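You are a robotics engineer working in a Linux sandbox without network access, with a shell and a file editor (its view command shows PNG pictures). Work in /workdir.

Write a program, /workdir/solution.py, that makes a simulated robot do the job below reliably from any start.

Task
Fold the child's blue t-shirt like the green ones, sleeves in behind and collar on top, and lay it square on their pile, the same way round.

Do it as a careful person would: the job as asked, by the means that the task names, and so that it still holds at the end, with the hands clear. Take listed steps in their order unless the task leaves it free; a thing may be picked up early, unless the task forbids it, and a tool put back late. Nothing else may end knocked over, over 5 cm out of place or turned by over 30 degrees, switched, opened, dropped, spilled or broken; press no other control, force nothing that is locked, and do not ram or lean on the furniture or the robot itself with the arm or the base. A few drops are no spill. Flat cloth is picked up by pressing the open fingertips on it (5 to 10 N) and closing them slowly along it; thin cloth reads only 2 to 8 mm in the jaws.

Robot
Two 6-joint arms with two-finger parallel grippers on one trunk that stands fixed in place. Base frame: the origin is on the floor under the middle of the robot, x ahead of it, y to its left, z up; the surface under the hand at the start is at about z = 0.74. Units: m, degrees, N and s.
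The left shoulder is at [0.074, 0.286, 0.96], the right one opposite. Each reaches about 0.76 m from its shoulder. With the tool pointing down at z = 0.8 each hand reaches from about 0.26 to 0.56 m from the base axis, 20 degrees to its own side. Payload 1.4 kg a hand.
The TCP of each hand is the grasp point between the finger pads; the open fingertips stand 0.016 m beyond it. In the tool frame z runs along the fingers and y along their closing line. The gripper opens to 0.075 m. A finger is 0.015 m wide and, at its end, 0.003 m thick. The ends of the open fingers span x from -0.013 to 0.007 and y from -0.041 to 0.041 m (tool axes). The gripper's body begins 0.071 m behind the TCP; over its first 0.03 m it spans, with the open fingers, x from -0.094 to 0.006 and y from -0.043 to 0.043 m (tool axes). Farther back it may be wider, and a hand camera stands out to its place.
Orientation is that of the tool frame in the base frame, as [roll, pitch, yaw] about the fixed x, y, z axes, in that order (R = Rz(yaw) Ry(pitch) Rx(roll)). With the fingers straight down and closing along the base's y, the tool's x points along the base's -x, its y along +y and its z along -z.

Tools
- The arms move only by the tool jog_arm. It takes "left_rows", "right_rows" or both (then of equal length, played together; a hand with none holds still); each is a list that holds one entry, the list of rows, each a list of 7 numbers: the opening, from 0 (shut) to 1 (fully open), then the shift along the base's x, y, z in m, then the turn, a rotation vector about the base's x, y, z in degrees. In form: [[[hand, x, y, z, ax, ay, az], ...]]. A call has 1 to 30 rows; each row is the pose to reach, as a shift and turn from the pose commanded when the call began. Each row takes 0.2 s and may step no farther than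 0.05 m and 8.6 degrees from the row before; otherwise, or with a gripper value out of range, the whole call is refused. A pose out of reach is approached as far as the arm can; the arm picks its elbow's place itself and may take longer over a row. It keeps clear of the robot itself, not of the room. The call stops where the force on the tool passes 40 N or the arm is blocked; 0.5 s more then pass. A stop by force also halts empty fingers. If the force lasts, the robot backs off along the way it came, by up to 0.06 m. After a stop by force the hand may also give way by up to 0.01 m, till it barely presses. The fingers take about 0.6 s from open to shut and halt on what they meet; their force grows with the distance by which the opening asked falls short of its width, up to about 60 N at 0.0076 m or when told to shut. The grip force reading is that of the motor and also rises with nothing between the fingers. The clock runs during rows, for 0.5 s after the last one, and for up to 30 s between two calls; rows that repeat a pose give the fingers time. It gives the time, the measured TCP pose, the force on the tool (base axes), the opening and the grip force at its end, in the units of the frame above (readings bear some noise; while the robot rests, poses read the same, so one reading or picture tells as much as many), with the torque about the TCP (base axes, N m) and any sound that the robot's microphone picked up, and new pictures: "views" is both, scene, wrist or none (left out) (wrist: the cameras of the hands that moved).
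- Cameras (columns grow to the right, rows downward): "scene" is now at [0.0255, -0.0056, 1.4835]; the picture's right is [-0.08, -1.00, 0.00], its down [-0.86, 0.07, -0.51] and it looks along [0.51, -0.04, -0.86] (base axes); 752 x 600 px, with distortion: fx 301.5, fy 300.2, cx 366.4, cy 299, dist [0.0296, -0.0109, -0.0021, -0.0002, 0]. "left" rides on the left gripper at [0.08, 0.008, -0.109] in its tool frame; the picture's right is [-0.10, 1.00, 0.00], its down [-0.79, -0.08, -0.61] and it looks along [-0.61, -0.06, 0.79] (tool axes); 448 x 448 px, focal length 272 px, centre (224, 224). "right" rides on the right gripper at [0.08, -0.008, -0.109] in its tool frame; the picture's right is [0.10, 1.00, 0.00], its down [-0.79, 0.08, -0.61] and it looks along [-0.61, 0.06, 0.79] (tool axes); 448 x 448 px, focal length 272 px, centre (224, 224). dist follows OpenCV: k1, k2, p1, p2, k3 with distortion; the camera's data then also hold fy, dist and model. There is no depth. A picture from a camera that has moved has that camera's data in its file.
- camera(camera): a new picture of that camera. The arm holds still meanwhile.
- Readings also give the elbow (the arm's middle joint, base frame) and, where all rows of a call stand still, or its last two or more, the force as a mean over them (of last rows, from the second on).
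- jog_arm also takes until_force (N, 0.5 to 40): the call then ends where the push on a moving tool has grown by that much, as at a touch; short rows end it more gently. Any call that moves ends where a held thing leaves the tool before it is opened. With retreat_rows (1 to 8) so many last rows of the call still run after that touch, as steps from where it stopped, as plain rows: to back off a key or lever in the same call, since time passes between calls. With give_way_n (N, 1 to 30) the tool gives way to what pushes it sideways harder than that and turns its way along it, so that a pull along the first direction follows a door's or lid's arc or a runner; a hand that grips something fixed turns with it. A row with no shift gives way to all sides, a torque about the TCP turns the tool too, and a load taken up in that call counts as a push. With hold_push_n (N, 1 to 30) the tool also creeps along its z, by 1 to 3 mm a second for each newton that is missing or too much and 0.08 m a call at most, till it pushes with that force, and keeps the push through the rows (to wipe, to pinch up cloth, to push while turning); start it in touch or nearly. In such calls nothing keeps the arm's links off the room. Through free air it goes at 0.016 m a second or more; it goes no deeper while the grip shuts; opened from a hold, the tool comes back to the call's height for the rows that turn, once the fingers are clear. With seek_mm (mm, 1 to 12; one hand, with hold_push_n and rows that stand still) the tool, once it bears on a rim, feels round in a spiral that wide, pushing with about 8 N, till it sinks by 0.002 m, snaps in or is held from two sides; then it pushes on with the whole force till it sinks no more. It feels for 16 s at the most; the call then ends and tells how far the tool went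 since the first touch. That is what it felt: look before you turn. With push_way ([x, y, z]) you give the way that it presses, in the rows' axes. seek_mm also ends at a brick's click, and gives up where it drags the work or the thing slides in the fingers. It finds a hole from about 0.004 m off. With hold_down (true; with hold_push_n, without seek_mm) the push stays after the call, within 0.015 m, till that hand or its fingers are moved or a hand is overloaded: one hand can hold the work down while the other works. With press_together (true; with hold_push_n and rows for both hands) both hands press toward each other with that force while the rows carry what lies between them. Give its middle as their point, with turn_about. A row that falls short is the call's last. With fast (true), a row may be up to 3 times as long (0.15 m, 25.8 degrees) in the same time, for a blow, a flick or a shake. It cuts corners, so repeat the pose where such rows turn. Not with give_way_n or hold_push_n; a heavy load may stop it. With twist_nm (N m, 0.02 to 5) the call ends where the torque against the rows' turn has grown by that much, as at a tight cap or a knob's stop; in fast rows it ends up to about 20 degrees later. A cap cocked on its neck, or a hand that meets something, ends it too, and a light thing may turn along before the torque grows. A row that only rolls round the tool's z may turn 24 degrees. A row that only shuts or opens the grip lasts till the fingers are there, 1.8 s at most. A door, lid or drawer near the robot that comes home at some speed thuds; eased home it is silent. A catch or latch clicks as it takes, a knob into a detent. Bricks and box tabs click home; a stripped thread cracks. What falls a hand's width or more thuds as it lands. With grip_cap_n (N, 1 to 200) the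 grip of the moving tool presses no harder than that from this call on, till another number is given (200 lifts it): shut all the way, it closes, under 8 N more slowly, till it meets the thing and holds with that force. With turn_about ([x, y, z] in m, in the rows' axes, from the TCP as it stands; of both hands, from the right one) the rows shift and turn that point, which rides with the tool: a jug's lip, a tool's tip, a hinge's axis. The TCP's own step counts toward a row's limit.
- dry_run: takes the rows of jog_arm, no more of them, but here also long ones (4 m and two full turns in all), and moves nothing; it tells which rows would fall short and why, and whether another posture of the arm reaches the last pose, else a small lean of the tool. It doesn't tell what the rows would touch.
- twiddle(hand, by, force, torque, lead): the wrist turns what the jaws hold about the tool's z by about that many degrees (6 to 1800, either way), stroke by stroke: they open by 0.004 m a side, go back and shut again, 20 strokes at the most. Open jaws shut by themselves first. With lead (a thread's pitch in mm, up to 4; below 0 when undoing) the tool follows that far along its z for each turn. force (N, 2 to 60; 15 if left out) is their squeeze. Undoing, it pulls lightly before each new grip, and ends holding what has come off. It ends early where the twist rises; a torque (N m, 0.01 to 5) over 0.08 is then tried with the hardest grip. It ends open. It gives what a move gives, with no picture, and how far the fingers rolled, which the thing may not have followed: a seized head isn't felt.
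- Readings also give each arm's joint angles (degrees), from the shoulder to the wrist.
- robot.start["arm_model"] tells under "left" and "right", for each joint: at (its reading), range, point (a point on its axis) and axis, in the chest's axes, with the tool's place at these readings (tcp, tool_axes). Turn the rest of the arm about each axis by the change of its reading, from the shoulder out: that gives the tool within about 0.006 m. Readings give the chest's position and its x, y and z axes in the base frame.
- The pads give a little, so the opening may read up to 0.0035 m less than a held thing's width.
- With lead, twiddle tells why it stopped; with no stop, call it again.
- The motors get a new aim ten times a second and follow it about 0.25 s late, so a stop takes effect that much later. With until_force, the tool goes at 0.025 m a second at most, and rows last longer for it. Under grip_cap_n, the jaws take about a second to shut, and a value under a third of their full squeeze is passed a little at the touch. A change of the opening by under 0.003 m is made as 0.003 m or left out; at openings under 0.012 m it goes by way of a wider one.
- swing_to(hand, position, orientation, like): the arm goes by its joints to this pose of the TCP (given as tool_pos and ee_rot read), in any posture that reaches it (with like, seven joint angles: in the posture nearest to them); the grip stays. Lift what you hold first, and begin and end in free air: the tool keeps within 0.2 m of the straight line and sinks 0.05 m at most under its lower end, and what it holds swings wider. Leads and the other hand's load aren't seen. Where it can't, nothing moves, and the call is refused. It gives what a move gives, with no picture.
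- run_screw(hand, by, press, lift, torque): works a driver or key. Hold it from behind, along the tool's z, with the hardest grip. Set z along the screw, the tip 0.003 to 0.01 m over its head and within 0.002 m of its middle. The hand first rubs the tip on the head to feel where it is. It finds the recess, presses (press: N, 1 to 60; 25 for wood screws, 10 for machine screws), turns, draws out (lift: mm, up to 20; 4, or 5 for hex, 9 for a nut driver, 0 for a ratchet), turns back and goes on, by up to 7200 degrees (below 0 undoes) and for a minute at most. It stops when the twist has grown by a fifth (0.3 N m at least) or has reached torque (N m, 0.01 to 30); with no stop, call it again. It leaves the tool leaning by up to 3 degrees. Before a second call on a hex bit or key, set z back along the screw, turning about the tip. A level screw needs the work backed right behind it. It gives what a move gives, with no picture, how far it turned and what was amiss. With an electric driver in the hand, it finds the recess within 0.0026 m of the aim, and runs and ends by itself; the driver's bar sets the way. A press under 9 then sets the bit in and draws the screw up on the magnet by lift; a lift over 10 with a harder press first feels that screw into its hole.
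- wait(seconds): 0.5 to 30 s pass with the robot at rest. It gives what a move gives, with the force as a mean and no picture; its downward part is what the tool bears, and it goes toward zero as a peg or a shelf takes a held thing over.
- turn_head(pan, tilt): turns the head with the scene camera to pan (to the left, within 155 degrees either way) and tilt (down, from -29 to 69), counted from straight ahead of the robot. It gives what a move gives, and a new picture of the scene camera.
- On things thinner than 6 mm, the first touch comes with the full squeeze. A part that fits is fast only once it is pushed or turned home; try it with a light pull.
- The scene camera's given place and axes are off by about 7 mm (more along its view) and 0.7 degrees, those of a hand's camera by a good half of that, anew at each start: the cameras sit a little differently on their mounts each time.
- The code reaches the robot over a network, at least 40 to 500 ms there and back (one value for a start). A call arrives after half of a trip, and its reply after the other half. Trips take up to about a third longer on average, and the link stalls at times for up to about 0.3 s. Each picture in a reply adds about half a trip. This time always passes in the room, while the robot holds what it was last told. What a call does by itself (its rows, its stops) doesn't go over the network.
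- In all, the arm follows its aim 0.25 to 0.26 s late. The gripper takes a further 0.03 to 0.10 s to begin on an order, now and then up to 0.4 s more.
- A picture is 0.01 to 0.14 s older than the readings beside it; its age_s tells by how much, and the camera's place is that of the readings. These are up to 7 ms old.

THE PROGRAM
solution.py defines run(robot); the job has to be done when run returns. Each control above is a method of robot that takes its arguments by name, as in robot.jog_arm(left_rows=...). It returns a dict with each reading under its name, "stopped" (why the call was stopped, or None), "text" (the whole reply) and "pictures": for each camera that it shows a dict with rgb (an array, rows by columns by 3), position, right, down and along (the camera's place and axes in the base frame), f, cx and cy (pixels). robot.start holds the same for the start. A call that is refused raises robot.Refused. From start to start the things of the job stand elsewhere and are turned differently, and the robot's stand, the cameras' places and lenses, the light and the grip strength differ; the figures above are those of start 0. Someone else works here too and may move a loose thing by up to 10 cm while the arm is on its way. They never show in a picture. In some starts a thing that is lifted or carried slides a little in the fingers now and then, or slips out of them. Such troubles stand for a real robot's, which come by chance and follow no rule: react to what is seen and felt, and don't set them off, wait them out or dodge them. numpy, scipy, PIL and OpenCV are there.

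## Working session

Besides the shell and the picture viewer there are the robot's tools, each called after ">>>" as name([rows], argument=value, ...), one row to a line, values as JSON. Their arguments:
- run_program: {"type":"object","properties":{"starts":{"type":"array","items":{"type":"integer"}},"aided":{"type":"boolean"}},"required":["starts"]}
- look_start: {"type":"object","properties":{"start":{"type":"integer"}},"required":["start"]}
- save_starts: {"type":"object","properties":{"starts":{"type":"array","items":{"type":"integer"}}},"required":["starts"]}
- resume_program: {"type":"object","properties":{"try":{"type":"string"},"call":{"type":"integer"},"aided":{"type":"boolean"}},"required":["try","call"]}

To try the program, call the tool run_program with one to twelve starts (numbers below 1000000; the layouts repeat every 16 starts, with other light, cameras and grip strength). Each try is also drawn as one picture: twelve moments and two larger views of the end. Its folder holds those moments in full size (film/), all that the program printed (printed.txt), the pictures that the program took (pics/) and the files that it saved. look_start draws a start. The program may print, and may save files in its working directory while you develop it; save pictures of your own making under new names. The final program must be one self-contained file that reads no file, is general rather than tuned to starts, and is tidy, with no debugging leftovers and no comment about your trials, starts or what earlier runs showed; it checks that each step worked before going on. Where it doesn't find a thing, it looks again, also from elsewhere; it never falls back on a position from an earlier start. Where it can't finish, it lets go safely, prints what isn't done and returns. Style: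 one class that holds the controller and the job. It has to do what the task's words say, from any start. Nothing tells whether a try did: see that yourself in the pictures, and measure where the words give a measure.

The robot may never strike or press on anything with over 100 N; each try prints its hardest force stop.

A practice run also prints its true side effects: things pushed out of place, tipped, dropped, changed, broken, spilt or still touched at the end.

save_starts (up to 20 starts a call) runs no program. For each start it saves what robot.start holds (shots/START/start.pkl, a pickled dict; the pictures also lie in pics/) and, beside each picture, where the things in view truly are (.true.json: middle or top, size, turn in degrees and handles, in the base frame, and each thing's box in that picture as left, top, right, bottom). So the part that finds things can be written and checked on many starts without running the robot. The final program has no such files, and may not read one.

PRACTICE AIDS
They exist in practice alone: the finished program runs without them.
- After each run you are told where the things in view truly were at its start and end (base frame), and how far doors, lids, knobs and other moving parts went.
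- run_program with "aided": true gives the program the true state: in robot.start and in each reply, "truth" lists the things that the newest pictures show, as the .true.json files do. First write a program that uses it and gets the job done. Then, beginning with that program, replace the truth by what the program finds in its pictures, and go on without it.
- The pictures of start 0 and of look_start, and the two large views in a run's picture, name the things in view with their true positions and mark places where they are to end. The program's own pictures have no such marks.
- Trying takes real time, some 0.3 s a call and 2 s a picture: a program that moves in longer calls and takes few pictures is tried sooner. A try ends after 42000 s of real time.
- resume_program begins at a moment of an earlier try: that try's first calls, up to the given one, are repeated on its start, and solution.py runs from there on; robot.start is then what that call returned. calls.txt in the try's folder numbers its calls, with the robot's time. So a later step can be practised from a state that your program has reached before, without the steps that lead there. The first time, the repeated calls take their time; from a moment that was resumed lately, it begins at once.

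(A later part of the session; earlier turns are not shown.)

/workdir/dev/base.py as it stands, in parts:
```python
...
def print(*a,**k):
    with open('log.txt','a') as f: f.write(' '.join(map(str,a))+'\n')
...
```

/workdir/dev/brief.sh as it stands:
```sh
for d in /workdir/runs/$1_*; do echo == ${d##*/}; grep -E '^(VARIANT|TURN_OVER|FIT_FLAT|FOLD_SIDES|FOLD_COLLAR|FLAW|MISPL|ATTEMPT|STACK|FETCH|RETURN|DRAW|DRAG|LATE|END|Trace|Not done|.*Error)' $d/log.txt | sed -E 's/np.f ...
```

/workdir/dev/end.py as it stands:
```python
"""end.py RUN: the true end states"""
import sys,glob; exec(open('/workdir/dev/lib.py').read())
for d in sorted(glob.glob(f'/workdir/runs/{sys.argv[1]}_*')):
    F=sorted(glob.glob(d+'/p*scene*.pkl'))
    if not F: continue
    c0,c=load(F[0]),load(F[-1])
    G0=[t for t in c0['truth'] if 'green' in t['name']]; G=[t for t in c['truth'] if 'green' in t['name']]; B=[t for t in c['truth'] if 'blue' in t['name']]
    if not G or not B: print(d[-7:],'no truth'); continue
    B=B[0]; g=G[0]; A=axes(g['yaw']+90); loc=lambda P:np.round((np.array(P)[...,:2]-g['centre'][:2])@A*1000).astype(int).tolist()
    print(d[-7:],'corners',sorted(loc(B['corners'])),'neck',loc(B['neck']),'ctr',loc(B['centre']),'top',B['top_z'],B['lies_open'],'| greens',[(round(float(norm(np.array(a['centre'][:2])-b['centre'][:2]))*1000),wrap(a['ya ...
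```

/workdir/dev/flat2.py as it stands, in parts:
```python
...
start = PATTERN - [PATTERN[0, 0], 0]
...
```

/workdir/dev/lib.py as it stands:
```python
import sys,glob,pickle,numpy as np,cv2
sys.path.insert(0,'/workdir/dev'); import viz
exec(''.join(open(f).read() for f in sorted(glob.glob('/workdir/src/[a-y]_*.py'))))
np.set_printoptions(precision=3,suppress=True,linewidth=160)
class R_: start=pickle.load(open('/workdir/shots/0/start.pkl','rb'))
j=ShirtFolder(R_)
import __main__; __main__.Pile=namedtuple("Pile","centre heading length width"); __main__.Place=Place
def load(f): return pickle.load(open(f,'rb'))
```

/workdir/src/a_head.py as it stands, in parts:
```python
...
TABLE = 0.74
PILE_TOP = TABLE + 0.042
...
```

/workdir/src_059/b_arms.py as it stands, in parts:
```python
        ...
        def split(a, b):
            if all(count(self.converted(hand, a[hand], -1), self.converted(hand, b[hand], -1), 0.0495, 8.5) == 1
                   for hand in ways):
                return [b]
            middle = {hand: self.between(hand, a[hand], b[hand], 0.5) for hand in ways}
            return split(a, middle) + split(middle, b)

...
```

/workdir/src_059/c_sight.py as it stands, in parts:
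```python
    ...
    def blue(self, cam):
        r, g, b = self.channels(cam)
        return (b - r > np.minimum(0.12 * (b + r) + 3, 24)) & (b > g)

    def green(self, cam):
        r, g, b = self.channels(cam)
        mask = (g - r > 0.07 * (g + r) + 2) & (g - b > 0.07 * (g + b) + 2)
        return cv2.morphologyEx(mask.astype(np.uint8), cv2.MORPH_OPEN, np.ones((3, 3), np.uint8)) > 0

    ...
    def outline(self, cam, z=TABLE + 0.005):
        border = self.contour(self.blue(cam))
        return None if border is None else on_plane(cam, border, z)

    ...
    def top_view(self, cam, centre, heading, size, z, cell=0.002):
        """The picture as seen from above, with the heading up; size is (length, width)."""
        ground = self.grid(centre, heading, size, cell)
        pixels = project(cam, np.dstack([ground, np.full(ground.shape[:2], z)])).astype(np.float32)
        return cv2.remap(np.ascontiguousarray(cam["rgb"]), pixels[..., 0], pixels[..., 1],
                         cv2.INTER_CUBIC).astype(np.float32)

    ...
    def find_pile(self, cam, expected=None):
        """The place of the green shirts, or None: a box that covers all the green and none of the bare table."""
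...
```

>>> run_program(starts=[304,305,306,309,311,313,314,315,318,319,321,325], aided=true)

```text
start 304: the program ran to its end; ended at 444 s after 196 calls; force stops 0; side effects: none; picture: runs/060_start304/film.png
truly, at the start (base frame, m): blue t-shirt middle [0.461, -0.023, 0.766], its own corners (two of the hem, then the upper outer ends) [[0.478, -0.031, 0.741], [0.449, 0.029, 0.741], [0.431, 0.067, 0.745], [0.52, -0.102, 0.741]], the middle of its top edge [0.471, 0.092, 0.741], 24% lying open; folded green t-shirt middle [0.497, -0.509, 0.771], turned -76.0 degrees; folded green t-shirt middle [0.496, -0.5, 0.75], turned -78.0 degrees
truly, at the end (base frame, m): blue t-shirt middle [0.475, -0.511, 0.795], its own corners (two of the hem, then the upper outer ends) [[0.535, -0.494, 0.796], [0.531, -0.508, 0.793], [0.517, -0.54, 0.79], [0.522, -0.511, 0.788]], the middle of its top edge [0.585, -0.459, 0.783], 30% lying open; folded green t-shirt middle [0.482, -0.511, 0.771], turned -68.0 degrees; folded green t-shirt middle [0.48, -0.506, 0.75], turned -70.0 degrees

start 305: the program ran to its end; ended at 635 s after 251 calls; force stops 0; side effects: none; picture: runs/060_start305/film.png
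truly, at the start (base frame, m): blue t-shirt middle [0.412, -0.279, 0.766], its own corners (two of the hem, then the upper outer ends) [[0.421, -0.296, 0.741], [0.435, -0.23, 0.741], [0.443, -0.189, 0.745], [0.412, -0.378, 0.741]], the middle of its top edge [0.49, -0.194, 0.741], 24% lying open; folded green t-shirt middle [0.137, -0.625, 0.771], turned -134.0 degrees; folded green t-shirt middle [0.138, -0.622, 0.75], turned -137.0 degrees
truly, at the end (base frame, m): blue t-shirt middle [0.151, -0.63, 0.797], its own corners (two of the hem, then the upper outer ends) [[0.191, -0.682, 0.787], [0.161, -0.717, 0.794], [0.162, -0.654, 0.79], [0.185, -0.609, 0.796]], the middle of its top edge [0.192, -0.743, 0.783], 28% lying open; folded green t-shirt middle [0.155, -0.637, 0.771], turned -151.0 degrees; folded green t-shirt middle [0.16, -0.638, 0.75], turned -153.0 degrees

start 306: the program ran to its end; ended at 1021 s after 432 calls; force stops 1, the hardest at 40 N; side effects: none; picture: runs/060_start306/film.png
truly, at the start (base frame, m): blue t-shirt middle [0.554, -0.13, 0.766], its own corners (two of the hem, then the upper outer ends) [[0.568, -0.143, 0.741], [0.559, -0.077, 0.741], [0.553, -0.035, 0.745], [0.586, -0.224, 0.741]], the middle of its top edge [0.599, -0.024, 0.741], 24% lying open; folded green t-shirt middle [0.497, -0.482, 0.771], turned -81.0 degrees; folded green t-shirt middle [0.497, -0.474, 0.75], turned -84.0 degrees
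truly, at the end (base frame, m): blue t-shirt middle [0.67, 0.004, 0.748], its own corners (two of the hem, then the upper outer ends) [[0.537, -0.111, 0.749], [0.425, 0.039, 0.743], [0.634, 0.177, 0.741], [0.717, -0.142, 0.754]], the middle of its top edge [0.755, 0.113, 0.757], 69% lying open; folded green t-shirt middle [0.497, -0.482, 0.771], turned -81.0 degrees; folded green t-shirt middle [0.497, -0.474, 0.75], turned -84.0 degrees

start 309: the program ran to its end; ended at 1004 s after 455 calls; force stops 0; side effects: guest pile was pushed out of place; picture: runs/060_start309/film.png
truly, at the start (base frame, m): blue t-shirt middle [0.461, 0.237, 0.766], its own corners (two of the hem, then the upper outer ends) [[0.477, 0.247, 0.741], [0.411, 0.257, 0.741], [0.369, 0.263, 0.745], [0.56, 0.242, 0.741]], the middle of its top edge [0.372, 0.31, 0.741], 24% lying open; folded green t-shirt middle [0.667, -0.056, 0.771], turned -16.0 degrees
truly, at the end (base frame, m): blue t-shirt middle [0.462, 0.225, 0.759], its own corners (two of the hem, then the upper outer ends) [[0.456, 0.199, 0.744], [0.399, 0.107, 0.741], [0.436, 0.067, 0.748], [0.486, 0.231, 0.768]], the middle of its top edge [0.541, 0.182, 0.742], 31% lying open; folded green t-shirt middle [0.526, 0.589, 0.771], turned -94.0 degrees; folded green t-shirt middle [0.521, 0.588, 0.75], turned -99.0 degrees

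start 311: the program ran to its end; ended at 1396 s after 782 calls; force stops 1, the hardest at 40 N; side effects: guest pile was pushed out of place; picture: runs/060_start311/film.png
truly, at the start (base frame, m): blue t-shirt middle [0.445, -0.035, 0.766], its own corners (two of the hem, then the upper outer ends) [[0.462, -0.044, 0.741], [0.435, 0.018, 0.741], [0.417, 0.056, 0.745], [0.503, -0.116, 0.741]], the middle of its top edge [0.458, 0.079, 0.741], 24% lying open; folded green t-shirt middle [0.48, -0.357, 0.771], turned -86.0 degrees; folded green t-shirt middle [0.481, -0.352, 0.75], turned -89.0 degrees
truly, at the end (base frame, m): blue t-shirt middle [0.326, 0.044, 0.796], its own corners (two of the hem, then the upper outer ends) [[0.407, 0.001, 0.787], [0.398, -0.026, 0.793], [0.298, 0.029, 0.793], [0.315, -0.002, 0.8]], the middle of its top edge [0.43, -0.016, 0.786], 27% lying open

start 313: the program ran to its end; ended at 523 s after 229 calls; force stops 0; side effects: none; picture: runs/060_start313/film.png
truly, at the start (base frame, m): blue t-shirt middle [0.454, -0.022, 0.766], its own corners (two of the hem, then the upper outer ends) [[0.472, -0.027, 0.741], [0.432, 0.027, 0.741], [0.407, 0.06, 0.745], [0.527, -0.089, 0.741]], the middle of its top edge [0.442, 0.092, 0.741], 24% lying open; folded green t-shirt middle [0.462, -0.37, 0.771], turned -86.0 degrees; folded green t-shirt middle [0.462, -0.365, 0.75], turned -89.0 degrees
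truly, at the end (base frame, m): blue t-shirt middle [0.466, -0.355, 0.796], its own corners (two of the hem, then the upper outer ends) [[0.534, -0.337, 0.789], [0.536, -0.344, 0.796], [0.498, -0.404, 0.791], [0.515, -0.387, 0.808]], the middle of its top edge [0.565, -0.297, 0.783], 27% lying open; folded green t-shirt middle [0.473, -0.342, 0.771], turned -72.0 degrees; folded green t-shirt middle [0.47, -0.333, 0.75], turned -67.0 degrees

start 314: the program ran to its end; ended at 504 s after 252 calls; force stops 0; side effects: none; picture: runs/060_start314/film.png
truly, at the start (base frame, m): blue t-shirt middle [0.413, -0.151, 0.766], its own corners (two of the hem, then the upper outer ends) [[0.43, -0.157, 0.741], [0.395, -0.1, 0.741], [0.373, -0.065, 0.745], [0.48, -0.224, 0.741]], the middle of its top edge [0.41, -0.036, 0.741], 24% lying open; folded green t-shirt middle [0.451, -0.463, 0.771], turned -85.0 degrees; folded green t-shirt middle [0.451, -0.457, 0.75], turned -87.0 degrees
truly, at the end (base frame, m): blue t-shirt middle [0.446, -0.494, 0.796], its own corners (two of the hem, then the upper outer ends) [[0.529, -0.452, 0.79], [0.523, -0.498, 0.794], [0.47, -0.473, 0.788], [0.429, -0.491, 0.792]], the middle of its top edge [0.565, -0.464, 0.783], 28% lying open; folded green t-shirt middle [0.461, -0.486, 0.771], turned -74.0 degrees; folded green t-shirt middle [0.462, -0.479, 0.75], turned -77.0 degrees

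start 315: the program ran to its end; ended at 756 s after 326 calls; force stops 0; side effects: none; picture: runs/060_start315/film.png
truly, at the start (base frame, m): blue t-shirt middle [0.527, -0.16, 0.766], its own corners (two of the hem, then the upper outer ends) [[0.546, -0.164, 0.741], [0.504, -0.112, 0.741], [0.478, -0.079, 0.745], [0.603, -0.224, 0.741]], the middle of its top edge [0.511, -0.046, 0.741], 24% lying open; folded green t-shirt middle [0.421, -0.469, 0.771], turned -88.0 degrees; folded green t-shirt middle [0.419, -0.465, 0.75], turned -90.0 degrees
truly, at the end (base frame, m): blue t-shirt middle [0.417, -0.463, 0.796], its own corners (two of the hem, then the upper outer ends) [[0.485, -0.463, 0.791], [0.473, -0.459, 0.8], [0.434, -0.428, 0.806], [0.452, -0.495, 0.797]], the middle of its top edge [0.53, -0.442, 0.785], 27% lying open; folded green t-shirt middle [0.424, -0.466, 0.771], turned -87.0 degrees; folded green t-shirt middle [0.427, -0.461, 0.75], turned -90.0 degrees

start 318: the program ran to its end; ended at 458 s after 206 calls; force stops 0; side effects: none; picture: runs/060_start318/film.png
truly, at the start (base frame, m): blue t-shirt middle [0.441, -0.004, 0.766], its own corners (two of the hem, then the upper outer ends) [[0.458, -0.014, 0.741], [0.434, 0.049, 0.741], [0.419, 0.088, 0.745], [0.494, -0.088, 0.741]], the middle of its top edge [0.461, 0.109, 0.741], 24% lying open; folded green t-shirt middle [0.424, -0.464, 0.771], turned -77.0 degrees; folded green t-shirt middle [0.423, -0.455, 0.75], turned -80.0 degrees
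truly, at the end (base frame, m): blue t-shirt middle [0.403, -0.468, 0.794], its own corners (two of the hem, then the upper outer ends) [[0.456, -0.476, 0.786], [0.474, -0.471, 0.79], [0.43, -0.437, 0.79], [0.456, -0.501, 0.796]], the middle of its top edge [0.529, -0.44, 0.782], 30% lying open; folded green t-shirt middle [0.416, -0.47, 0.771], turned -82.0 degrees; folded green t-shirt middle [0.417, -0.461, 0.75], turned -84.0 degrees

start 319: the program ran to its end; ended at 369 s after 194 calls; force stops 0; side effects: none; picture: runs/060_start319/film.png
truly, at the start (base frame, m): blue t-shirt middle [0.456, -0.132, 0.766], its own corners (two of the hem, then the upper outer ends) [[0.472, -0.143, 0.741], [0.45, -0.079, 0.741], [0.437, -0.039, 0.745], [0.505, -0.218, 0.741]], the middle of its top edge [0.48, -0.02, 0.741], 24% lying open; folded green t-shirt middle [0.498, -0.471, 0.771], turned -72.0 degrees; folded green t-shirt middle [0.496, -0.465, 0.75], turned -74.0 degrees
truly, at the end (base frame, m): blue t-shirt middle [0.469, -0.472, 0.795], its own corners (two of the hem, then the upper outer ends) [[0.525, -0.427, 0.791], [0.538, -0.45, 0.794], [0.522, -0.477, 0.79], [0.522, -0.503, 0.795]], the middle of its top edge [0.586, -0.422, 0.783], 29% lying open; folded green t-shirt middle [0.482, -0.466, 0.771], turned -70.0 degrees; folded green t-shirt middle [0.473, -0.447, 0.75], turned -71.0 degrees

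start 321: the program ran to its end; ended at 14 s after 9 calls; force stops 0; side effects: none; picture: runs/060_start321/film.png
truly, at the start (base frame, m): blue t-shirt middle [0.412, -0.279, 0.766], its own corners (two of the hem, then the upper outer ends) [[0.421, -0.296, 0.741], [0.435, -0.23, 0.741], [0.443, -0.189, 0.745], [0.412, -0.378, 0.741]], the middle of its top edge [0.49, -0.194, 0.741], 24% lying open; folded green t-shirt middle [0.137, -0.625, 0.771], turned -134.0 degrees; folded green t-shirt middle [0.138, -0.622, 0.75], turned -137.0 degrees
truly, at the end (base frame, m): blue t-shirt middle [0.412, -0.279, 0.766], its own corners (two of the hem, then the upper outer ends) [[0.421, -0.296, 0.741], [0.435, -0.23, 0.741], [0.443, -0.189, 0.745], [0.412, -0.378, 0.741]], the middle of its top edge [0.49, -0.194, 0.741], 24% lying open; folded green t-shirt middle [0.137, -0.625, 0.771], turned -134.0 degrees; folded green t-shirt middle [0.138, -0.622, 0.75], turned -137.0 degrees

start 325: the program ran to its end; ended at 490 s after 230 calls; force stops 0; side effects: none; picture: runs/060_start325/film.png
truly, at the start (base frame, m): blue t-shirt middle [0.461, 0.237, 0.766], its own corners (two of the hem, then the upper outer ends) [[0.477, 0.247, 0.741], [0.411, 0.257, 0.741], [0.369, 0.263, 0.745], [0.56, 0.242, 0.741]], the middle of its top edge [0.372, 0.31, 0.741], 24% lying open
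truly, at the end (base frame, m): blue t-shirt middle [0.69, -0.03, 0.798], its own corners (two of the hem, then the upper outer ends) [[0.698, 0.052, 0.796], [0.709, 0.034, 0.792], [0.702, -0.024, 0.797], [0.699, -0.014, 0.803]], the middle of its top edge [0.734, 0.087, 0.783], 28% lying open
```

```bash
cd /workdir; bash dev/brief.sh 060; python dev/end.py 060; cat runs/060_start321/log.txt | cut -c1-200
```

```text
== 060_start304
. turned laid [2.19] . laid [0.77] FOLD_SIDES (344, 2) FOLD_COLLAR 0.57 FLAW 1.07 FETCH_PILE True DRAW_ON True STACK True MIS 0.55 FLAW 0.76 RETURN_PILE True MIS 0.55 ATTEMPT 0.76 RETURN_PILE True END Place(centre=([ 0.47, -0.50]), heading=23.44) Place(centre=([ 0.49 , -0.50]), heading=12.08) MIS 0.50 

== 060_start305
. turned laid [1.40] . laid [0.57] FOLD_SIDES (285, 2) FOLD_COLLAR 28.81 FLAW 0.92 FETCH_PILE True DRAW_ON True STACK True MIS 0.52 FLAW 0.81 RETURN_PILE True MIS 0.71 ATTEMPT 0.81 RETURN_PILE True END Place(centre=([ 0.15, -0.63]), heading=-60.02) Place(centre=([ 0.14, -0.61]), heading=-45.02) MIS 0.73 

== 060_start306
. turned laid [1.72] . . . . turned DRAG_IN None . . . DRAG_IN None . . . ATTEMPT None DRAG_IN None . . . . turned laid [2.62] . . . . . . . . ATTEMPT None . . . LATE 

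== 060_start309
. . . . turned laid [1.69] . laid [2.76] . laid [1.27] FOLD_SIDES (318, 2) FOLD_COLLAR -32.34 FLAW 1.22 ATTEMPT None . DRAG_IN None . . . . . . . laid [0.79] FOLD_SIDES (325, 2) FOLD_COLLAR -29.97 FLAW 0.82 FETCH_PILE True DRAW_ON True STACK True MIS 0.89 FLAW 1.04 ATTEMPT None DRAG_IN None . LATE 

== 060_start311
. turned laid [2.08] . laid [0.74] FOLD_SIDES (325, 2) FOLD_COLLAR -4.30 FLAW 0.85 FETCH_PILE True DRAW_ON True STACK True MIS 1.16 FLAW 1.11 ATTEMPT None DRAG_IN None . . . . . turned laid [3.58] . laid [0.76] FOLD_SIDES (341, 2) FOLD_COLLAR 0.78 FLAW 1.14 FETCH_PILE True DRAW_ON True STACK True MIS 0.77 FLAW 0.93 RETURN_PILE False MIS 0.70 ATTEMPT 0.93 RETURN_PILE False Not done: the pile is not back in its place END Place(centre=([0.34, 0.03]), heading=-31.63) Place(centre=([ 0.46, -0.35]), heading=-177.55) MIS 0.59 

== 060_start313
. . . turned laid [1.01] . laid [0.48] FOLD_SIDES (372, 2) FOLD_COLLAR 0.04 FLAW 0.86 FETCH_PILE True DRAW_ON True STACK True MIS 0.76 FLAW 0.75 RETURN_PILE True MIS 0.73 ATTEMPT 0.76 RETURN_PILE True END Place(centre=([ 0.46, -0.35]), heading=18.61) Place(centre=([ 0.45, -0.37]), heading=1.62) MIS 0.72 

== 060_start314
. turned laid [1.28] . laid [0.84] FOLD_SIDES (391, 2) FOLD_COLLAR -2.14 FLAW 0.68 FETCH_PILE True DRAW_ON True STACK True MIS 0.44 FLAW 0.71 RETURN_PILE True MIS 0.48 ATTEMPT 0.71 RETURN_PILE True END Place(centre=([ 0.46, -0.48]), heading=18.86) Place(centre=([ 0.45, -0.46 ]), heading=5.11) MIS 0.55 

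== 060_start315
. turned laid [2.13] . laid [0.71] FOLD_SIDES (388, 2) FOLD_COLLAR 3.71 FLAW 0.80 FETCH_PILE True DRAW_ON True STACK True MIS 0.63 FLAW 0.98 ATTEMPT None DRAG_IN None . . laid [1.93] . laid [0.52] FOLD_SIDES (392, 2) FOLD_COLLAR 2.22 FLAW 0.82 FETCH_PILE True DRAW_ON True STACK True MIS 0.46 FLAW 0.90 RETURN_PILE True MIS 0.50 ATTEMPT 0.90 RETURN_PILE True END Place(centre=([ 0.41, -0.47]), heading=3.70) Place(centre=([ 0.41, -0.47]), heading=0.08) MIS 0.50 

== 060_start318
. . turned laid [1.35] . laid [0.80] FOLD_SIDES (348, 2) FOLD_COLLAR -0.00 FLAW 0.75 FETCH_PILE True DRAW_ON True STACK True MIS 0.44 FLAW 0.69 RETURN_PILE True MIS 0.69 ATTEMPT 0.69 RETURN_PILE True END Place(centre=([ 0.40, -0.47]), heading=9.26) Place(centre=([ 0.41, -0.47]), heading=10.19) MIS 0.69 

== 060_start319
. turned laid [2.18] . laid [0.97] FOLD_SIDES (321, 2) FOLD_COLLAR 5.81 FLAW 0.85 FETCH_PILE True DRAW_ON True STACK True MIS 0.26 FLAW 0.79 RETURN_PILE True MIS 0.18 ATTEMPT 0.79 RETURN_PILE True END Place(centre=([ 0.48, -0.47 ]), heading=20.52) Place(centre=([ 0.49, -0.47]), heading=16.55) MIS 0.18 

== 060_start321
Not done: the blue shirt, the green pile or their table was not found END None None Traceback (most recent call last): AttributeError: 'NoneType' object has no attribute 'centre' 

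== 060_start325
. . laid [0.67] FOLD_SIDES (324, 2) FOLD_COLLAR -25.20 FLAW 0.95 FETCH_PILE True DRAW_ON True STACK True MIS 0.62 FLAW 0.71 RETURN_PILE False MIS 1.37 ATTEMPT 0.71 RETURN_PILE False Not done: the pile is not back in its place END Place(centre=([ 0.67, -0.01]), heading=73.11) Place(centre=([ 0.66, -0.05]), heading=73.11) MIS 1.36 

tart304 corners [[-102, 104], [-100, -96], [96, -93], [100, 106]] neck [115, 10] ctr [-6, 3] top 0.818 0.3 | greens [(15, 8.0), (17, 8.0)] low [0, 5] -2.0
tart305 corners [[-98, -88], [-94, 97], [85, -108], [104, 75]] neck [111, -19] ctr [-8, 0] top 0.822 0.28 | greens [(22, -17.0), (27, -16.0)] low [3, 4] -2.0
tart306 corners [[-2, 568], [69, 276], [367, 270], [376, 631]] neck [192, 665] ctr [211, 479] top 0.779 0.88 | greens [(0, 0.0), (0, 0.0)] low [1, 8] -3.0
tart309 corners [[-103, -75], [-87, 97], [93, -83], [100, 86]] neck [100, -40] ctr [-14, -1] top 0.825 0.26 | greens [] low [-5, -1] -5.0
tart311 no truth
tart313 corners [[-104, 80], [-98, -92], [84, 95], [106, -78]] neck [101, 14] ctr [-11, -10] top 0.819 0.27 | greens [(30, 14.0), (33, 22.0)] low [0, 9] 5.0
tart314 corners [[-104, -95], [-97, 91], [86, 83], [90, -101]] neck [106, -8] ctr [-17, -4] top 0.821 0.28 | greens [(25, 11.0), (25, 10.0)] low [3, 6] -3.0
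tart315 corners [[-104, 91], [-96, -86], [91, 99], [105, -78]] neck [107, 18] ctr [-7, 3] top 0.819 0.27 | greens [(4, 1.0), (9, 0.0)] low [3, 5] -3.0
tart318 corners [[-106, 94], [-103, -88], [95, 105], [100, -83]] neck [116, 14] ctr [-13, 4] top 0.814 0.3 | greens [(10, -5.0), (8, -4.0)] low [2, 9] -2.0
tart319 corners [[-112, 84], [-105, -85], [94, 95], [103, -81]] neck [113, 6] ctr [-14, -1] top 0.817 0.29 | greens [(17, 2.0), (29, 3.0)] low [-2, 21] -1.0
tart321 corners [[-154, 472], [-103, 360], [-12, 550], [61, 352]] neck [-45, 555] ctr [-43, 440] top 0.813 0.24 | greens [(0, 0.0), (0, 0.0)] low [-1, 3] -3.0
tart325 no truth
rest<look_around t=3.9 w=2 |l [0.198 0.546 0.98 ] e[-2 -4  0] F[-3 -5 -4] w75.0 |r [ 0.199 -0.549  0.981] e[-1  1  1] F[-2  5 -3] w75.0
   pic1 truth [[0.421, -0.296, 0.741], [0.435, -0.23, 0.741], [0.443, -0.189, 0.745], [0.412, -0.378, 0.741], [0.49, -0.194, 0.741]] 0.24 0.813 [([0.137, -0.625], -44.0), ([0.138, -0.622], -47.0)]
   pic2 truth [[0.421, -0.296, 0.741], [0.435, -0.23, 0.741], [0.443, -0.189, 0.745], [0.412, -0.378, 0.741], [0.49, -0.194, 0.741]] 0.24 0.813 [([0.137, -0.625], -44.0), ([0.138, -0.622], -47.0)]
   pic3 truth [[0.421, -0.296, 0.741], [0.435, -0.23, 0.741], [0.443, -0.189, 0.745], [0.412, -0.378, 0.741], [0.49, -0.194, 0.741]] 0.24 0.813 [([0.137, -0.625], -44.0), ([0.138, -0.622], -47.0)]
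   pic4 truth [[0.421, -0.296, 0.741], [0.435, -0.23, 0.741], [0.443, -0.189, 0.745], [0.412, -0.378, 0.741], [0.49, -0.194, 0.741]] 0.24 0.813 [([0.137, -0.625], -44.0), ([0.138, -0.622], -47.0)]
Not done: the blue shirt, the green pile or their table was not found
END None None
Traceback (most recent call last):
  File "solution.py", line 1573, in run
    try: j.run(); print('END',j.pile,j.home); j.misplacement(); snap(j,'end')
                                              ~~~~~~~~~~~~~~^^
  File "solution.py", line 1561, in g
    r=f(j,*a); print(name.upper(),[x for x in a if not callable(x) and (not isinstance(x,np.nd) or x.size<4)] if args else '',r if not isinstance(r,np.nd) else r.shape); return r
  File "solution.py", line 1403, in misplacement
    local = (np.(outlines) - self.pile.centre) @ axes(self.pile.heading)
                                  ^^^^^^^^^^^^^^^^
AttributeError: 'NoneType' object has no attribute 'centre'
```

```bash
cd /workdir; cat > /tmp/v.py <<'EOF'
exec(open('/workdir/dev/lib.py').read())
ims=[]
for pat in ('060_start321/p001*','060_start321/p002*'):
    c=load(glob.glob('/workdir/runs/'+pat)[0]); im=c['rgb'].copy(); print(j.green(c).sum(), j.find_pile(c)); ims.append(im.copy()); im[j.green(c)]=[255,0,0]; ims.append(im)
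cv2.imwrite('/workdir/tmp/r.png',np.vstack([np.hstack(ims[:2]),np.hstack(ims[2:])])[...,::-1])
EOF
python /tmp/v.py; grep -E '^(SIGHT_PILE|PUSH_PILE|SLIDE_PILE)' runs/060_start311/log.txt | cut -c1-170 | head -40
```

```text
342 None
0 None
SIGHT_PILE  Place(centre=([ 0.466, -0.357]), heading=-177.553)
SIGHT_PILE  Place(centre=([ 0.465, -0.357]), heading=-177.112)
SLIDE_PILE [Place(centre=([ 0.465, -0.39 ]), heading=-0.0)] Place(centre=([ 0.465, -0.39 ]), heading=0.0)
SIGHT_PILE  Place(centre=([ 0.474, -0.377]), heading=95.517)
SLIDE_PILE [Place(centre=([ 0.474, -0.39 ]), heading=-0.0)] Place(centre=([ 0.474, -0.39 ]), heading=0.0)
SIGHT_PILE  Place(centre=([ 0.468, -0.382]), heading=125.344)
SLIDE_PILE [Place(centre=([ 0.468, -0.39 ]), heading=-0.0)] Place(centre=([ 0.468, -0.39 ]), heading=0.0)
SIGHT_PILE  Place(centre=([ 0.479, -0.383]), heading=133.815)
SLIDE_PILE [Place(centre=([ 0.479, -0.39 ]), heading=-0.0)] Place(centre=([ 0.479, -0.39 ]), heading=0.0)
SIGHT_PILE  Place(centre=([ 0.486, -0.397]), heading=-129.704)
SLIDE_PILE [Place(centre=([ 0.486, -0.39 ]), heading=-0.0)] Place(centre=([ 0.486, -0.39 ]), heading=0.0)
SIGHT_PILE  Place(centre=([ 0.474, -0.388]), heading=118.096)
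SLIDE_PILE [Place(centre=([ 0.474, -0.39 ]), heading=-0.0)] Place(centre=([ 0.474, -0.39 ]), heading=0.0)
SIGHT_PILE  Place(centre=([ 0.485, -0.386]), heading=-124.026)
SLIDE_PILE [Place(centre=([ 0.485, -0.39 ]), heading=-0.0)] Place(centre=([ 0.485, -0.39 ]), heading=0.0)
SIGHT_PILE  Place(centre=([ 0.471, -0.388]), heading=96.959)
SIGHT_PILE  Place(centre=([ 0.471, -0.388]), heading=96.469)
SIGHT_PILE  Place(centre=([ 0.471, -0.388]), heading=96.736)
SIGHT_PILE  Place(centre=([ 0.471, -0.388]), heading=97.831)
SIGHT_PILE  Place(centre=([ 0.471, -0.388]), heading=96.222)
SIGHT_PILE  Place(centre=([ 0.471, -0.389]), heading=96.005)
SIGHT_PILE  Place(centre=([ 0.471, -0.389]), heading=96.548)
SLIDE_PILE [Place(centre=([0.379, 0.063]), heading=-10.825)] Place(centre=([0.379, 0.063]), heading=-10.825)
SIGHT_PILE  Place(centre=([0.355, 0.058]), heading=172.723)
SLIDE_PILE [Place(centre=([0.379, 0.063]), heading=-10.825)] Place(centre=([0.379, 0.063]), heading=349.174)
SIGHT_PILE  Place(centre=([0.463, 0.041]), heading=-140.798)
SLIDE_PILE [Place(centre=([0.379, 0.063]), heading=-10.825)] Place(centre=([0.379, 0.063]), heading=-10.825)
SIGHT_PILE  Place(centre=([0.393, 0.04 ]), heading=-61.118)
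SLIDE_PILE [Place(centre=([0.379, 0.063]), heading=-10.825)] Place(centre=([0.379, 0.063]), heading=-10.825)
SIGHT_PILE  Place(centre=([0.377, 0.055]), heading=-21.979)
SIGHT_PILE  Place(centre=([0.378, 0.054]), heading=-21.979)
PUSH_PILE [Place(centre=([0.378, 0.39 ]), heading=-0.0)] Place(centre=([0.378, 0.39 ]), heading=11.979)
SIGHT_PILE  Place(centre=([0.383, 0.395]), heading=14.979)
SIGHT_PILE  Place(centre=([0.384, 0.386]), heading=18.326)
SIGHT_PILE  Place(centre=([0.385, 0.386]), heading=18.101)
SIGHT_PILE  Place(centre=([0.385, 0.387]), heading=18.871)
SIGHT_PILE  Place(centre=([0.385, 0.386]), heading=17.936)
SIGHT_PILE  Place(centre=([0.385, 0.387]), heading=19.257)
SLIDE_PILE [Place(centre=([0.385, 0.39 ]), heading=-0.0)] Place(centre=([0.385, 0.39 ]), heading=0.0)
SIGHT_PILE  Place(centre=([0.389, 0.382]), heading=-4.697)
```

View /workdir/tmp/r.png

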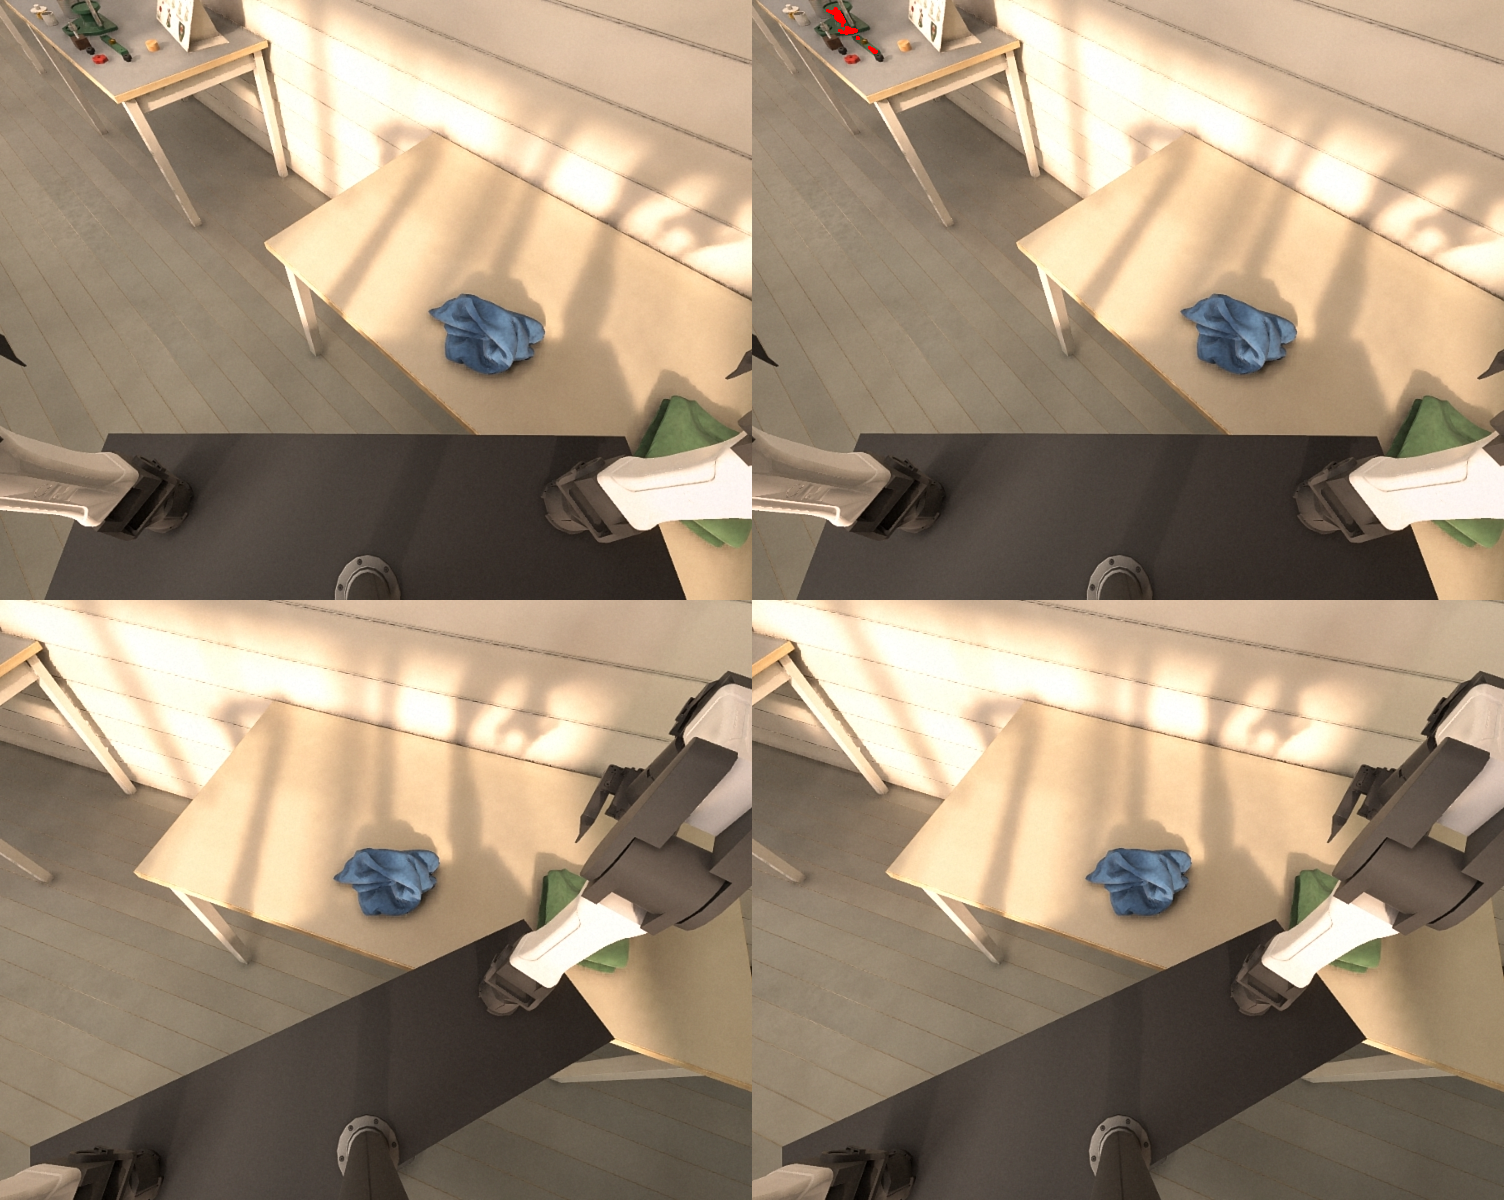

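>>> save_starts(starts=[500,501,502,503,504,505,506,507,508,509,510,511,512,513,514,515,516,517,518,519])

```text
shots/500: start.pkl, pics/000_scene.true.json, pics/000_right.true.json, pics/000_left.true.json
shots/501: start.pkl, pics/000_scene.true.json, pics/000_right.true.json, pics/000_left.true.json
shots/502: start.pkl, pics/000_scene.true.json, pics/000_right.true.json, pics/000_left.true.json
shots/503: start.pkl, pics/000_scene.true.json, pics/000_right.true.json, pics/000_left.true.json
shots/504: start.pkl, pics/000_scene.true.json, pics/000_right.true.json, pics/000_left.true.json
shots/505: start.pkl, pics/000_scene.true.json, pics/000_right.true.json, pics/000_left.true.json
shots/506: start.pkl, pics/000_scene.true.json, pics/000_right.true.json, pics/000_left.true.json
shots/507: start.pkl, pics/000_scene.true.json, pics/000_right.true.json, pics/000_left.true.json
shots/508: start.pkl, pics/000_scene.true.json, pics/000_right.true.json, pics/000_left.true.json
shots/509: start.pkl, pics/000_scene.true.json, pics/000_right.true.json, pics/000_left.true.json
shots/510: start.pkl, pics/000_scene.true.json, pics/000_right.true.json, pics/000_left.true.json
shots/511: start.pkl, pics/000_scene.true.json, pics/000_right.true.json, pics/000_left.true.json
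shots/512: start.pkl, pics/000_scene.true.json, pics/000_right.true.json, pics/000_left.true.json
shots/513: start.pkl, pics/000_scene.true.json, pics/000_right.true.json, pics/000_left.true.json
shots/514: start.pkl, pics/000_scene.true.json, pics/000_right.true.json, pics/000_left.true.json
shots/515: start.pkl, pics/000_scene.true.json, pics/000_right.true.json, pics/000_left.true.json
shots/516: start.pkl, pics/000_scene.true.json, pics/000_right.true.json, pics/000_left.true.json
shots/517: start.pkl, pics/000_scene.true.json, pics/000_right.true.json, pics/000_left.true.json
shots/518: start.pkl, pics/000_scene.true.json, pics/000_right.true.json, pics/000_left.true.json
shots/519: start.pkl, pics/000_scene.true.json, pics/000_right.true.json, pics/000_left.true.json
```

```bash
cd /workdir; ls shots | wc -l; ls shots | tr '\n' ' '; du -sh shots
```

```text
36
0 1 10 11 12 13 14 15 2 3 4 5 500 501 502 503 504 505 506 507 508 509 510 511 512 513 514 515 516 517 518 519 6 7 8 9 128M	shots
```

>>> save_starts(starts=[520,521,522,523,524,525,526,527,528,529,530,531,532,533,534,535,536,537,538,539])

```text
shots/520: start.pkl, pics/000_scene.true.json, pics/000_right.true.json, pics/000_left.true.json
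shots/521: start.pkl, pics/000_scene.true.json, pics/000_right.true.json, pics/000_left.true.json
shots/522: start.pkl, pics/000_scene.true.json, pics/000_right.true.json, pics/000_left.true.json
shots/523: start.pkl, pics/000_scene.true.json, pics/000_right.true.json, pics/000_left.true.json
shots/524: start.pkl, pics/000_scene.true.json, pics/000_right.true.json, pics/000_left.true.json
shots/525: start.pkl, pics/000_scene.true.json, pics/000_right.true.json, pics/000_left.true.json
shots/526: start.pkl, pics/000_scene.true.json, pics/000_right.true.json, pics/000_left.true.json
shots/527: start.pkl, pics/000_scene.true.json, pics/000_right.true.json, pics/000_left.true.json
shots/528: start.pkl, pics/000_scene.true.json, pics/000_right.true.json, pics/000_left.true.json
shots/529: start.pkl, pics/000_scene.true.json, pics/000_right.true.json, pics/000_left.true.json
shots/530: start.pkl, pics/000_scene.true.json, pics/000_right.true.json, pics/000_left.true.json
shots/531: start.pkl, pics/000_scene.true.json, pics/000_right.true.json, pics/000_left.true.json
shots/532: start.pkl, pics/000_scene.true.json, pics/000_right.true.json, pics/000_left.true.json
shots/533: start.pkl, pics/000_scene.true.json, pics/000_right.true.json, pics/000_left.true.json
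shots/534: start.pkl, pics/000_scene.true.json, pics/000_right.true.json, pics/000_left.true.json
shots/535: start.pkl, pics/000_scene.true.json, pics/000_right.true.json, pics/000_left.true.json
shots/536: start.pkl, pics/000_scene.true.json, pics/000_right.true.json, pics/000_left.true.json
shots/537: start.pkl, pics/000_scene.true.json, pics/000_right.true.json, pics/000_left.true.json
shots/538: start.pkl, pics/000_scene.true.json, pics/000_right.true.json, pics/000_left.true.json
shots/539: start.pkl, pics/000_scene.true.json, pics/000_right.true.json, pics/000_left.true.json
```

>>> save_starts(starts=[540,541,542,543,544,545,546,547,548,549,550,551,552,553,554,555,556,557,558,559])

```text
shots/540: start.pkl, pics/000_scene.true.json, pics/000_right.true.json, pics/000_left.true.json
shots/541: start.pkl, pics/000_scene.true.json, pics/000_right.true.json, pics/000_left.true.json
shots/542: start.pkl, pics/000_scene.true.json, pics/000_right.true.json, pics/000_left.true.json
shots/543: start.pkl, pics/000_scene.true.json, pics/000_right.true.json, pics/000_left.true.json
shots/544: start.pkl, pics/000_scene.true.json, pics/000_right.true.json, pics/000_left.true.json
shots/545: start.pkl, pics/000_scene.true.json, pics/000_right.true.json, pics/000_left.true.json
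shots/546: start.pkl, pics/000_scene.true.json, pics/000_right.true.json, pics/000_left.true.json
shots/547: start.pkl, pics/000_scene.true.json, pics/000_right.true.json, pics/000_left.true.json
shots/548: start.pkl, pics/000_scene.true.json, pics/000_right.true.json, pics/000_left.true.json
shots/549: start.pkl, pics/000_scene.true.json, pics/000_right.true.json, pics/000_left.true.json
shots/550: start.pkl, pics/000_scene.true.json, pics/000_right.true.json, pics/000_left.true.json
shots/551: start.pkl, pics/000_scene.true.json, pics/000_right.true.json, pics/000_left.true.json
shots/552: start.pkl, pics/000_scene.true.json, pics/000_right.true.json, pics/000_left.true.json
shots/553: start.pkl, pics/000_scene.true.json, pics/000_right.true.json, pics/000_left.true.json
shots/554: start.pkl, pics/000_scene.true.json, pics/000_right.true.json, pics/000_left.true.json
shots/555: start.pkl, pics/000_scene.true.json, pics/000_right.true.json, pics/000_left.true.json
shots/556: start.pkl, pics/000_scene.true.json, pics/000_right.true.json, pics/000_left.true.json
shots/557: start.pkl, pics/000_scene.true.json, pics/000_right.true.json, pics/000_left.true.json
shots/558: start.pkl, pics/000_scene.true.json, pics/000_right.true.json, pics/000_left.true.json
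shots/559: start.pkl, pics/000_scene.true.json, pics/000_right.true.json, pics/000_left.true.json
```

>>> save_starts(starts=[560,561,562,563,564,565,566,567,568,569,570,571,572,573,574,575,576,577,578,579])

```text
shots/560: start.pkl, pics/000_scene.true.json, pics/000_right.true.json, pics/000_left.true.json
shots/561: start.pkl, pics/000_scene.true.json, pics/000_right.true.json, pics/000_left.true.json
shots/562: start.pkl, pics/000_scene.true.json, pics/000_right.true.json, pics/000_left.true.json
shots/563: start.pkl, pics/000_scene.true.json, pics/000_right.true.json, pics/000_left.true.json
shots/564: start.pkl, pics/000_scene.true.json, pics/000_right.true.json, pics/000_left.true.json
shots/565: start.pkl, pics/000_scene.true.json, pics/000_right.true.json, pics/000_left.true.json
shots/566: start.pkl, pics/000_scene.true.json, pics/000_right.true.json, pics/000_left.true.json
shots/567: start.pkl, pics/000_scene.true.json, pics/000_right.true.json, pics/000_left.true.json
shots/568: start.pkl, pics/000_scene.true.json, pics/000_right.true.json, pics/000_left.true.json
shots/569: start.pkl, pics/000_scene.true.json, pics/000_right.true.json, pics/000_left.true.json
shots/570: start.pkl, pics/000_scene.true.json, pics/000_right.true.json, pics/000_left.true.json
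shots/571: start.pkl, pics/000_scene.true.json, pics/000_right.true.json, pics/000_left.true.json
shots/572: start.pkl, pics/000_scene.true.json, pics/000_right.true.json, pics/000_left.true.json
shots/573: start.pkl, pics/000_scene.true.json, pics/000_right.true.json, pics/000_left.true.json
shots/574: start.pkl, pics/000_scene.true.json, pics/000_right.true.json, pics/000_left.true.json
shots/575: start.pkl, pics/000_scene.true.json, pics/000_right.true.json, pics/000_left.true.json
shots/576: start.pkl, pics/000_scene.true.json, pics/000_right.true.json, pics/000_left.true.json
shots/577: start.pkl, pics/000_scene.true.json, pics/000_right.true.json, pics/000_left.true.json
shots/578: start.pkl, pics/000_scene.true.json, pics/000_right.true.json, pics/000_left.true.json
shots/579: start.pkl, pics/000_scene.true.json, pics/000_right.true.json, pics/000_left.true.json
```

```bash
cd /workdir; ls runs/*/p001* | wc -l; ls runs/*/pics/*scene.png | sed 's,/pics.*,,' | sort -u | wc -l; cat shots/500/pics/000_scene.true.json | head -c 1500; ls runs/060_start311/pics | head -5; ls runs/060_start311/film
```

```text
128
24
{"time_s": 0.0, "things": [{"name": "blue t-shirt", "centre": [0.497, 0.095, 0.766], "corners": [[0.468, -0.002, 0.771], [0.623, 0.048, 0.747], [0.487, 0.209, 0.748], [0.38, 0.086, 0.745]], "top_z": 0.813, "own_corners": [[0.516, 0.095, 0.741], [0.462, 0.136, 0.741], [0.429, 0.161, 0.745], [0.586, 0.051, 0.741]], "lies_open": 0.24, "neck": [0.453, 0.201, 0.741], "box": [300, 263, 394, 348]}, {"name": "folded green t-shirt", "centre": [0.49, -0.297, 0.771], "size": [0.189, 0.229, 0.021], "yaw": -93.0, "tilt": 0, "foot_top_z": [0.761, 0.782], "box": [490, 283, 568, 367]}, {"name": "folded green t-shirt", "centre": [0.488, -0.296, 0.75], "size": [0.189, 0.229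, 0.021], "yaw": -96.0, "tilt": 0, "foot_top_z": [0.738, 0.762], "box": [479, 326, 559, 375]}]}000_left.json
000_left.png
000_right.json
000_right.png
000_scene.json
00_0s.png
01_582s.png
02_779s.png
03_874s.png
04_941s.png
05_1015s.png
06_1139s.png
07_1203s.png
08_1266s.png
09_1313s.png
10_1368s.png
11_1396s.png
```

```bash
cd /workdir; cat > dev/samples.py <<'EOF'
import json,os
PILES=[(0.497,-0.509),(0.137,-0.625),(0.497,-0.482),(0.537,-0.32),(0.49,-0.297),(0.667,-0.056),(0.505,-0.413),(0.48,-0.357),(0.503,-0.494),(0.462,-0.37),(0.451,-0.463),(0.421,-0.469),(0.536,-0.441),(0.538,-0.224),(0.424,-0.464),(0.498,-0.471)]
HS=[h+90 for h in[-76,-134,-81,-96,-93,-16,-108,-86,-92,-86,-85,-88,-117,-66,-77,-72]]
def samples():
    S={}
    for d in sorted(glob.glob('/workdir/shots/*')):
        s=int(d.split('/')[-1]); S[s]=('shot',load(d+'/start.pkl')['pictures']['scene'])
    for f in sorted(glob.glob('/workdir/runs/*/p001_scene*')):
        s=int(f.split('start')[1].split('/')[0]); c=load(f)
        G=[t for t in c.get('truth',[]) if 'blue' in t['name']]
        if G and G[0]['lies_open']==0.24 and G[0]['top_z']==0.813: S[s]=('run',c)
    return S
EOF
cat > /tmp/c.py <<'EOF'
exec(open('/workdir/dev/lib.py').read()); exec(open('/workdir/dev/samples.py').read())
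S=samples(); print(len(S)); R=[]
ch=lambda P: np.log((P[:,[0,2]]+1)/(P[:,1:2]+1))
for s,(kind,c) in S.items():
    v=j.top_view(c,np.array(PILES[s%16]),HS[s%16],(0.18,0.14),PILE_TOP).reshape(-1,3); k=ch(v); ok=(k.sum(1)<-0.3)
    if ok.mean()<0.15: continue
    pl=j.top_view(c,np.array([0.09,0]),0,(0.08,0.3),0.885).reshape(-1,3)
    b=cv2.erode(j.blue(c).astype(np.uint8),np.ones((5,5)))>0; O=j.outline(c)
    tb=j.top_view(c,np.array([0.6,-0.2 if s%16!=5 else 0.4]) if s%16!=1 else np.array([0.5,-0.5]),0,(0.1,0.1),TABLE).reshape(-1,3)
    R.append([s,*np.median(k[ok],0),*np.median(ch(pl),0),*np.median(ch(c['rgb'][b].astype(float)),0),*np.median(ch(tb),0),*np.median(ch(c['rgb'].reshape(-1,3)[::7].astype(float)),0),np.median(v[ok,1]),np.median(pl[:,1])])
R=np.array(R); np.save('/tmp/R.npy',R); print('s green plate blue table all'); print(np.percentile(R,[0,2,10,50,90,98,100],axis=0).round(2))
print(R[np.argsort(-R[:,1])[:8]].round(2)); print(R[np.argsort(R[:,1])[:5]].round(2))
for n,k in(('green',1),('blue',5),('table',7)):
  for m,q in(('plate',3),('all',9)): print(n,m,np.percentile(R[:,k:k+2]-R[:,q:q+2],[0,2,50,98,100],axis=0).T.round(2).tolist())
EOF
python /tmp/c.py
```

```text
205
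s green plate blue table all
[[  0.    -0.32  -0.43  -0.05  -0.17  -0.41   0.16  -0.38  -0.33  -0.03  -0.21  68.    48.  ]
 [  3.9   -0.31  -0.41  -0.04  -0.13  -0.4    0.19  -0.33  -0.31  -0.02  -0.18  76.8   54.9 ]
 [ 51.5   -0.28  -0.37  -0.01  -0.1   -0.38   0.21  -0.27  -0.22   0.    -0.15  88.    64.  ]
 [217.    -0.25  -0.33   0.03  -0.06  -0.33   0.25   0.05  -0.17   0.03  -0.11 103.    75.  ]
 [557.5   -0.21  -0.29   0.08  -0.01  -0.29   0.29   0.09   0.2    0.08  -0.07 124.    89.  ]
 [575.1   -0.18  -0.27   0.1    0.    -0.26   0.31   0.12   0.26   0.1   -0.05 132.6   96.  ]
 [579.    -0.1   -0.25   0.19   0.02  -0.2    0.31   0.17   0.3    0.16  -0.03 150.   110.  ]]
[[321.    -0.1   -0.41   0.12  -0.11  -0.2    0.19   0.17  -0.24   0.13  -0.17 120.    64.  ]
 [500.    -0.12  -0.42   0.19  -0.16  -0.21   0.2    0.16  -0.14   0.16  -0.17  87.    65.  ]
 [510.    -0.17  -0.36   0.09  -0.06  -0.27   0.24   0.12  -0.19   0.09  -0.12  96.    80.  ]
 [311.    -0.18  -0.35   0.11  -0.07  -0.26   0.24   0.14  -0.19   0.11  -0.12 106.    71.  ]
 [502.    -0.18  -0.35   0.08  -0.07  -0.27   0.23   0.12  -0.2    0.08  -0.13 108.    84.  ]
 [552.    -0.18  -0.41   0.09  -0.13  -0.27   0.18  -0.21   0.14   0.1   -0.18 100.    94.  ]
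 [515.    -0.18  -0.33   0.1   -0.07  -0.28   0.25   0.09  -0.07   0.09  -0.1   96.    74.  ]
 [ 52.    -0.19  -0.37   0.1   -0.09  -0.27   0.22   0.12  -0.2    0.11  -0.15 110.    78.  ]]
[[ 71.    -0.32  -0.28  -0.05   0.    -0.41   0.3    0.01  -0.13  -0.02  -0.08 112.    76.  ]
 [181.    -0.32  -0.28  -0.03  -0.01  -0.4    0.29   0.    -0.14  -0.02  -0.08 138.    82.  ]
 [213.    -0.31  -0.27  -0.04  -0.01  -0.4    0.29   0.01  -0.14  -0.01  -0.09 131.    76.  ]
 [318.    -0.31  -0.3   -0.03  -0.05  -0.39   0.27   0.02  -0.16  -0.03  -0.08 110.    70.  ]
 [508.    -0.31  -0.26  -0.02  -0.01  -0.4    0.31   0.01  -0.12  -0.02  -0.03 113.    82.  ]]
green plate [[-0.31, -0.31, -0.28, -0.23, -0.2], [-0.31, -0.3, -0.27, -0.24, -0.23]]
green all [[-0.31, -0.31, -0.28, -0.26, -0.21], [-0.27, -0.25, -0.22, -0.19, -0.18]]
blue plate [[-0.4, -0.39, -0.37, -0.33, -0.27], [0.23, 0.29, 0.31, 0.34, 0.37]]
blue all [[-0.39, -0.39, -0.37, -0.34, -0.28], [0.32, 0.33, 0.36, 0.39, 0.4]]
table plate [[-0.37, -0.35, 0.03, 0.06, 0.07], [-0.27, -0.26, -0.11, 0.3, 0.33]]
table all [[-0.37, -0.36, 0.02, 0.04, 0.05], [-0.23, -0.2, -0.06, 0.35, 0.37]]
```

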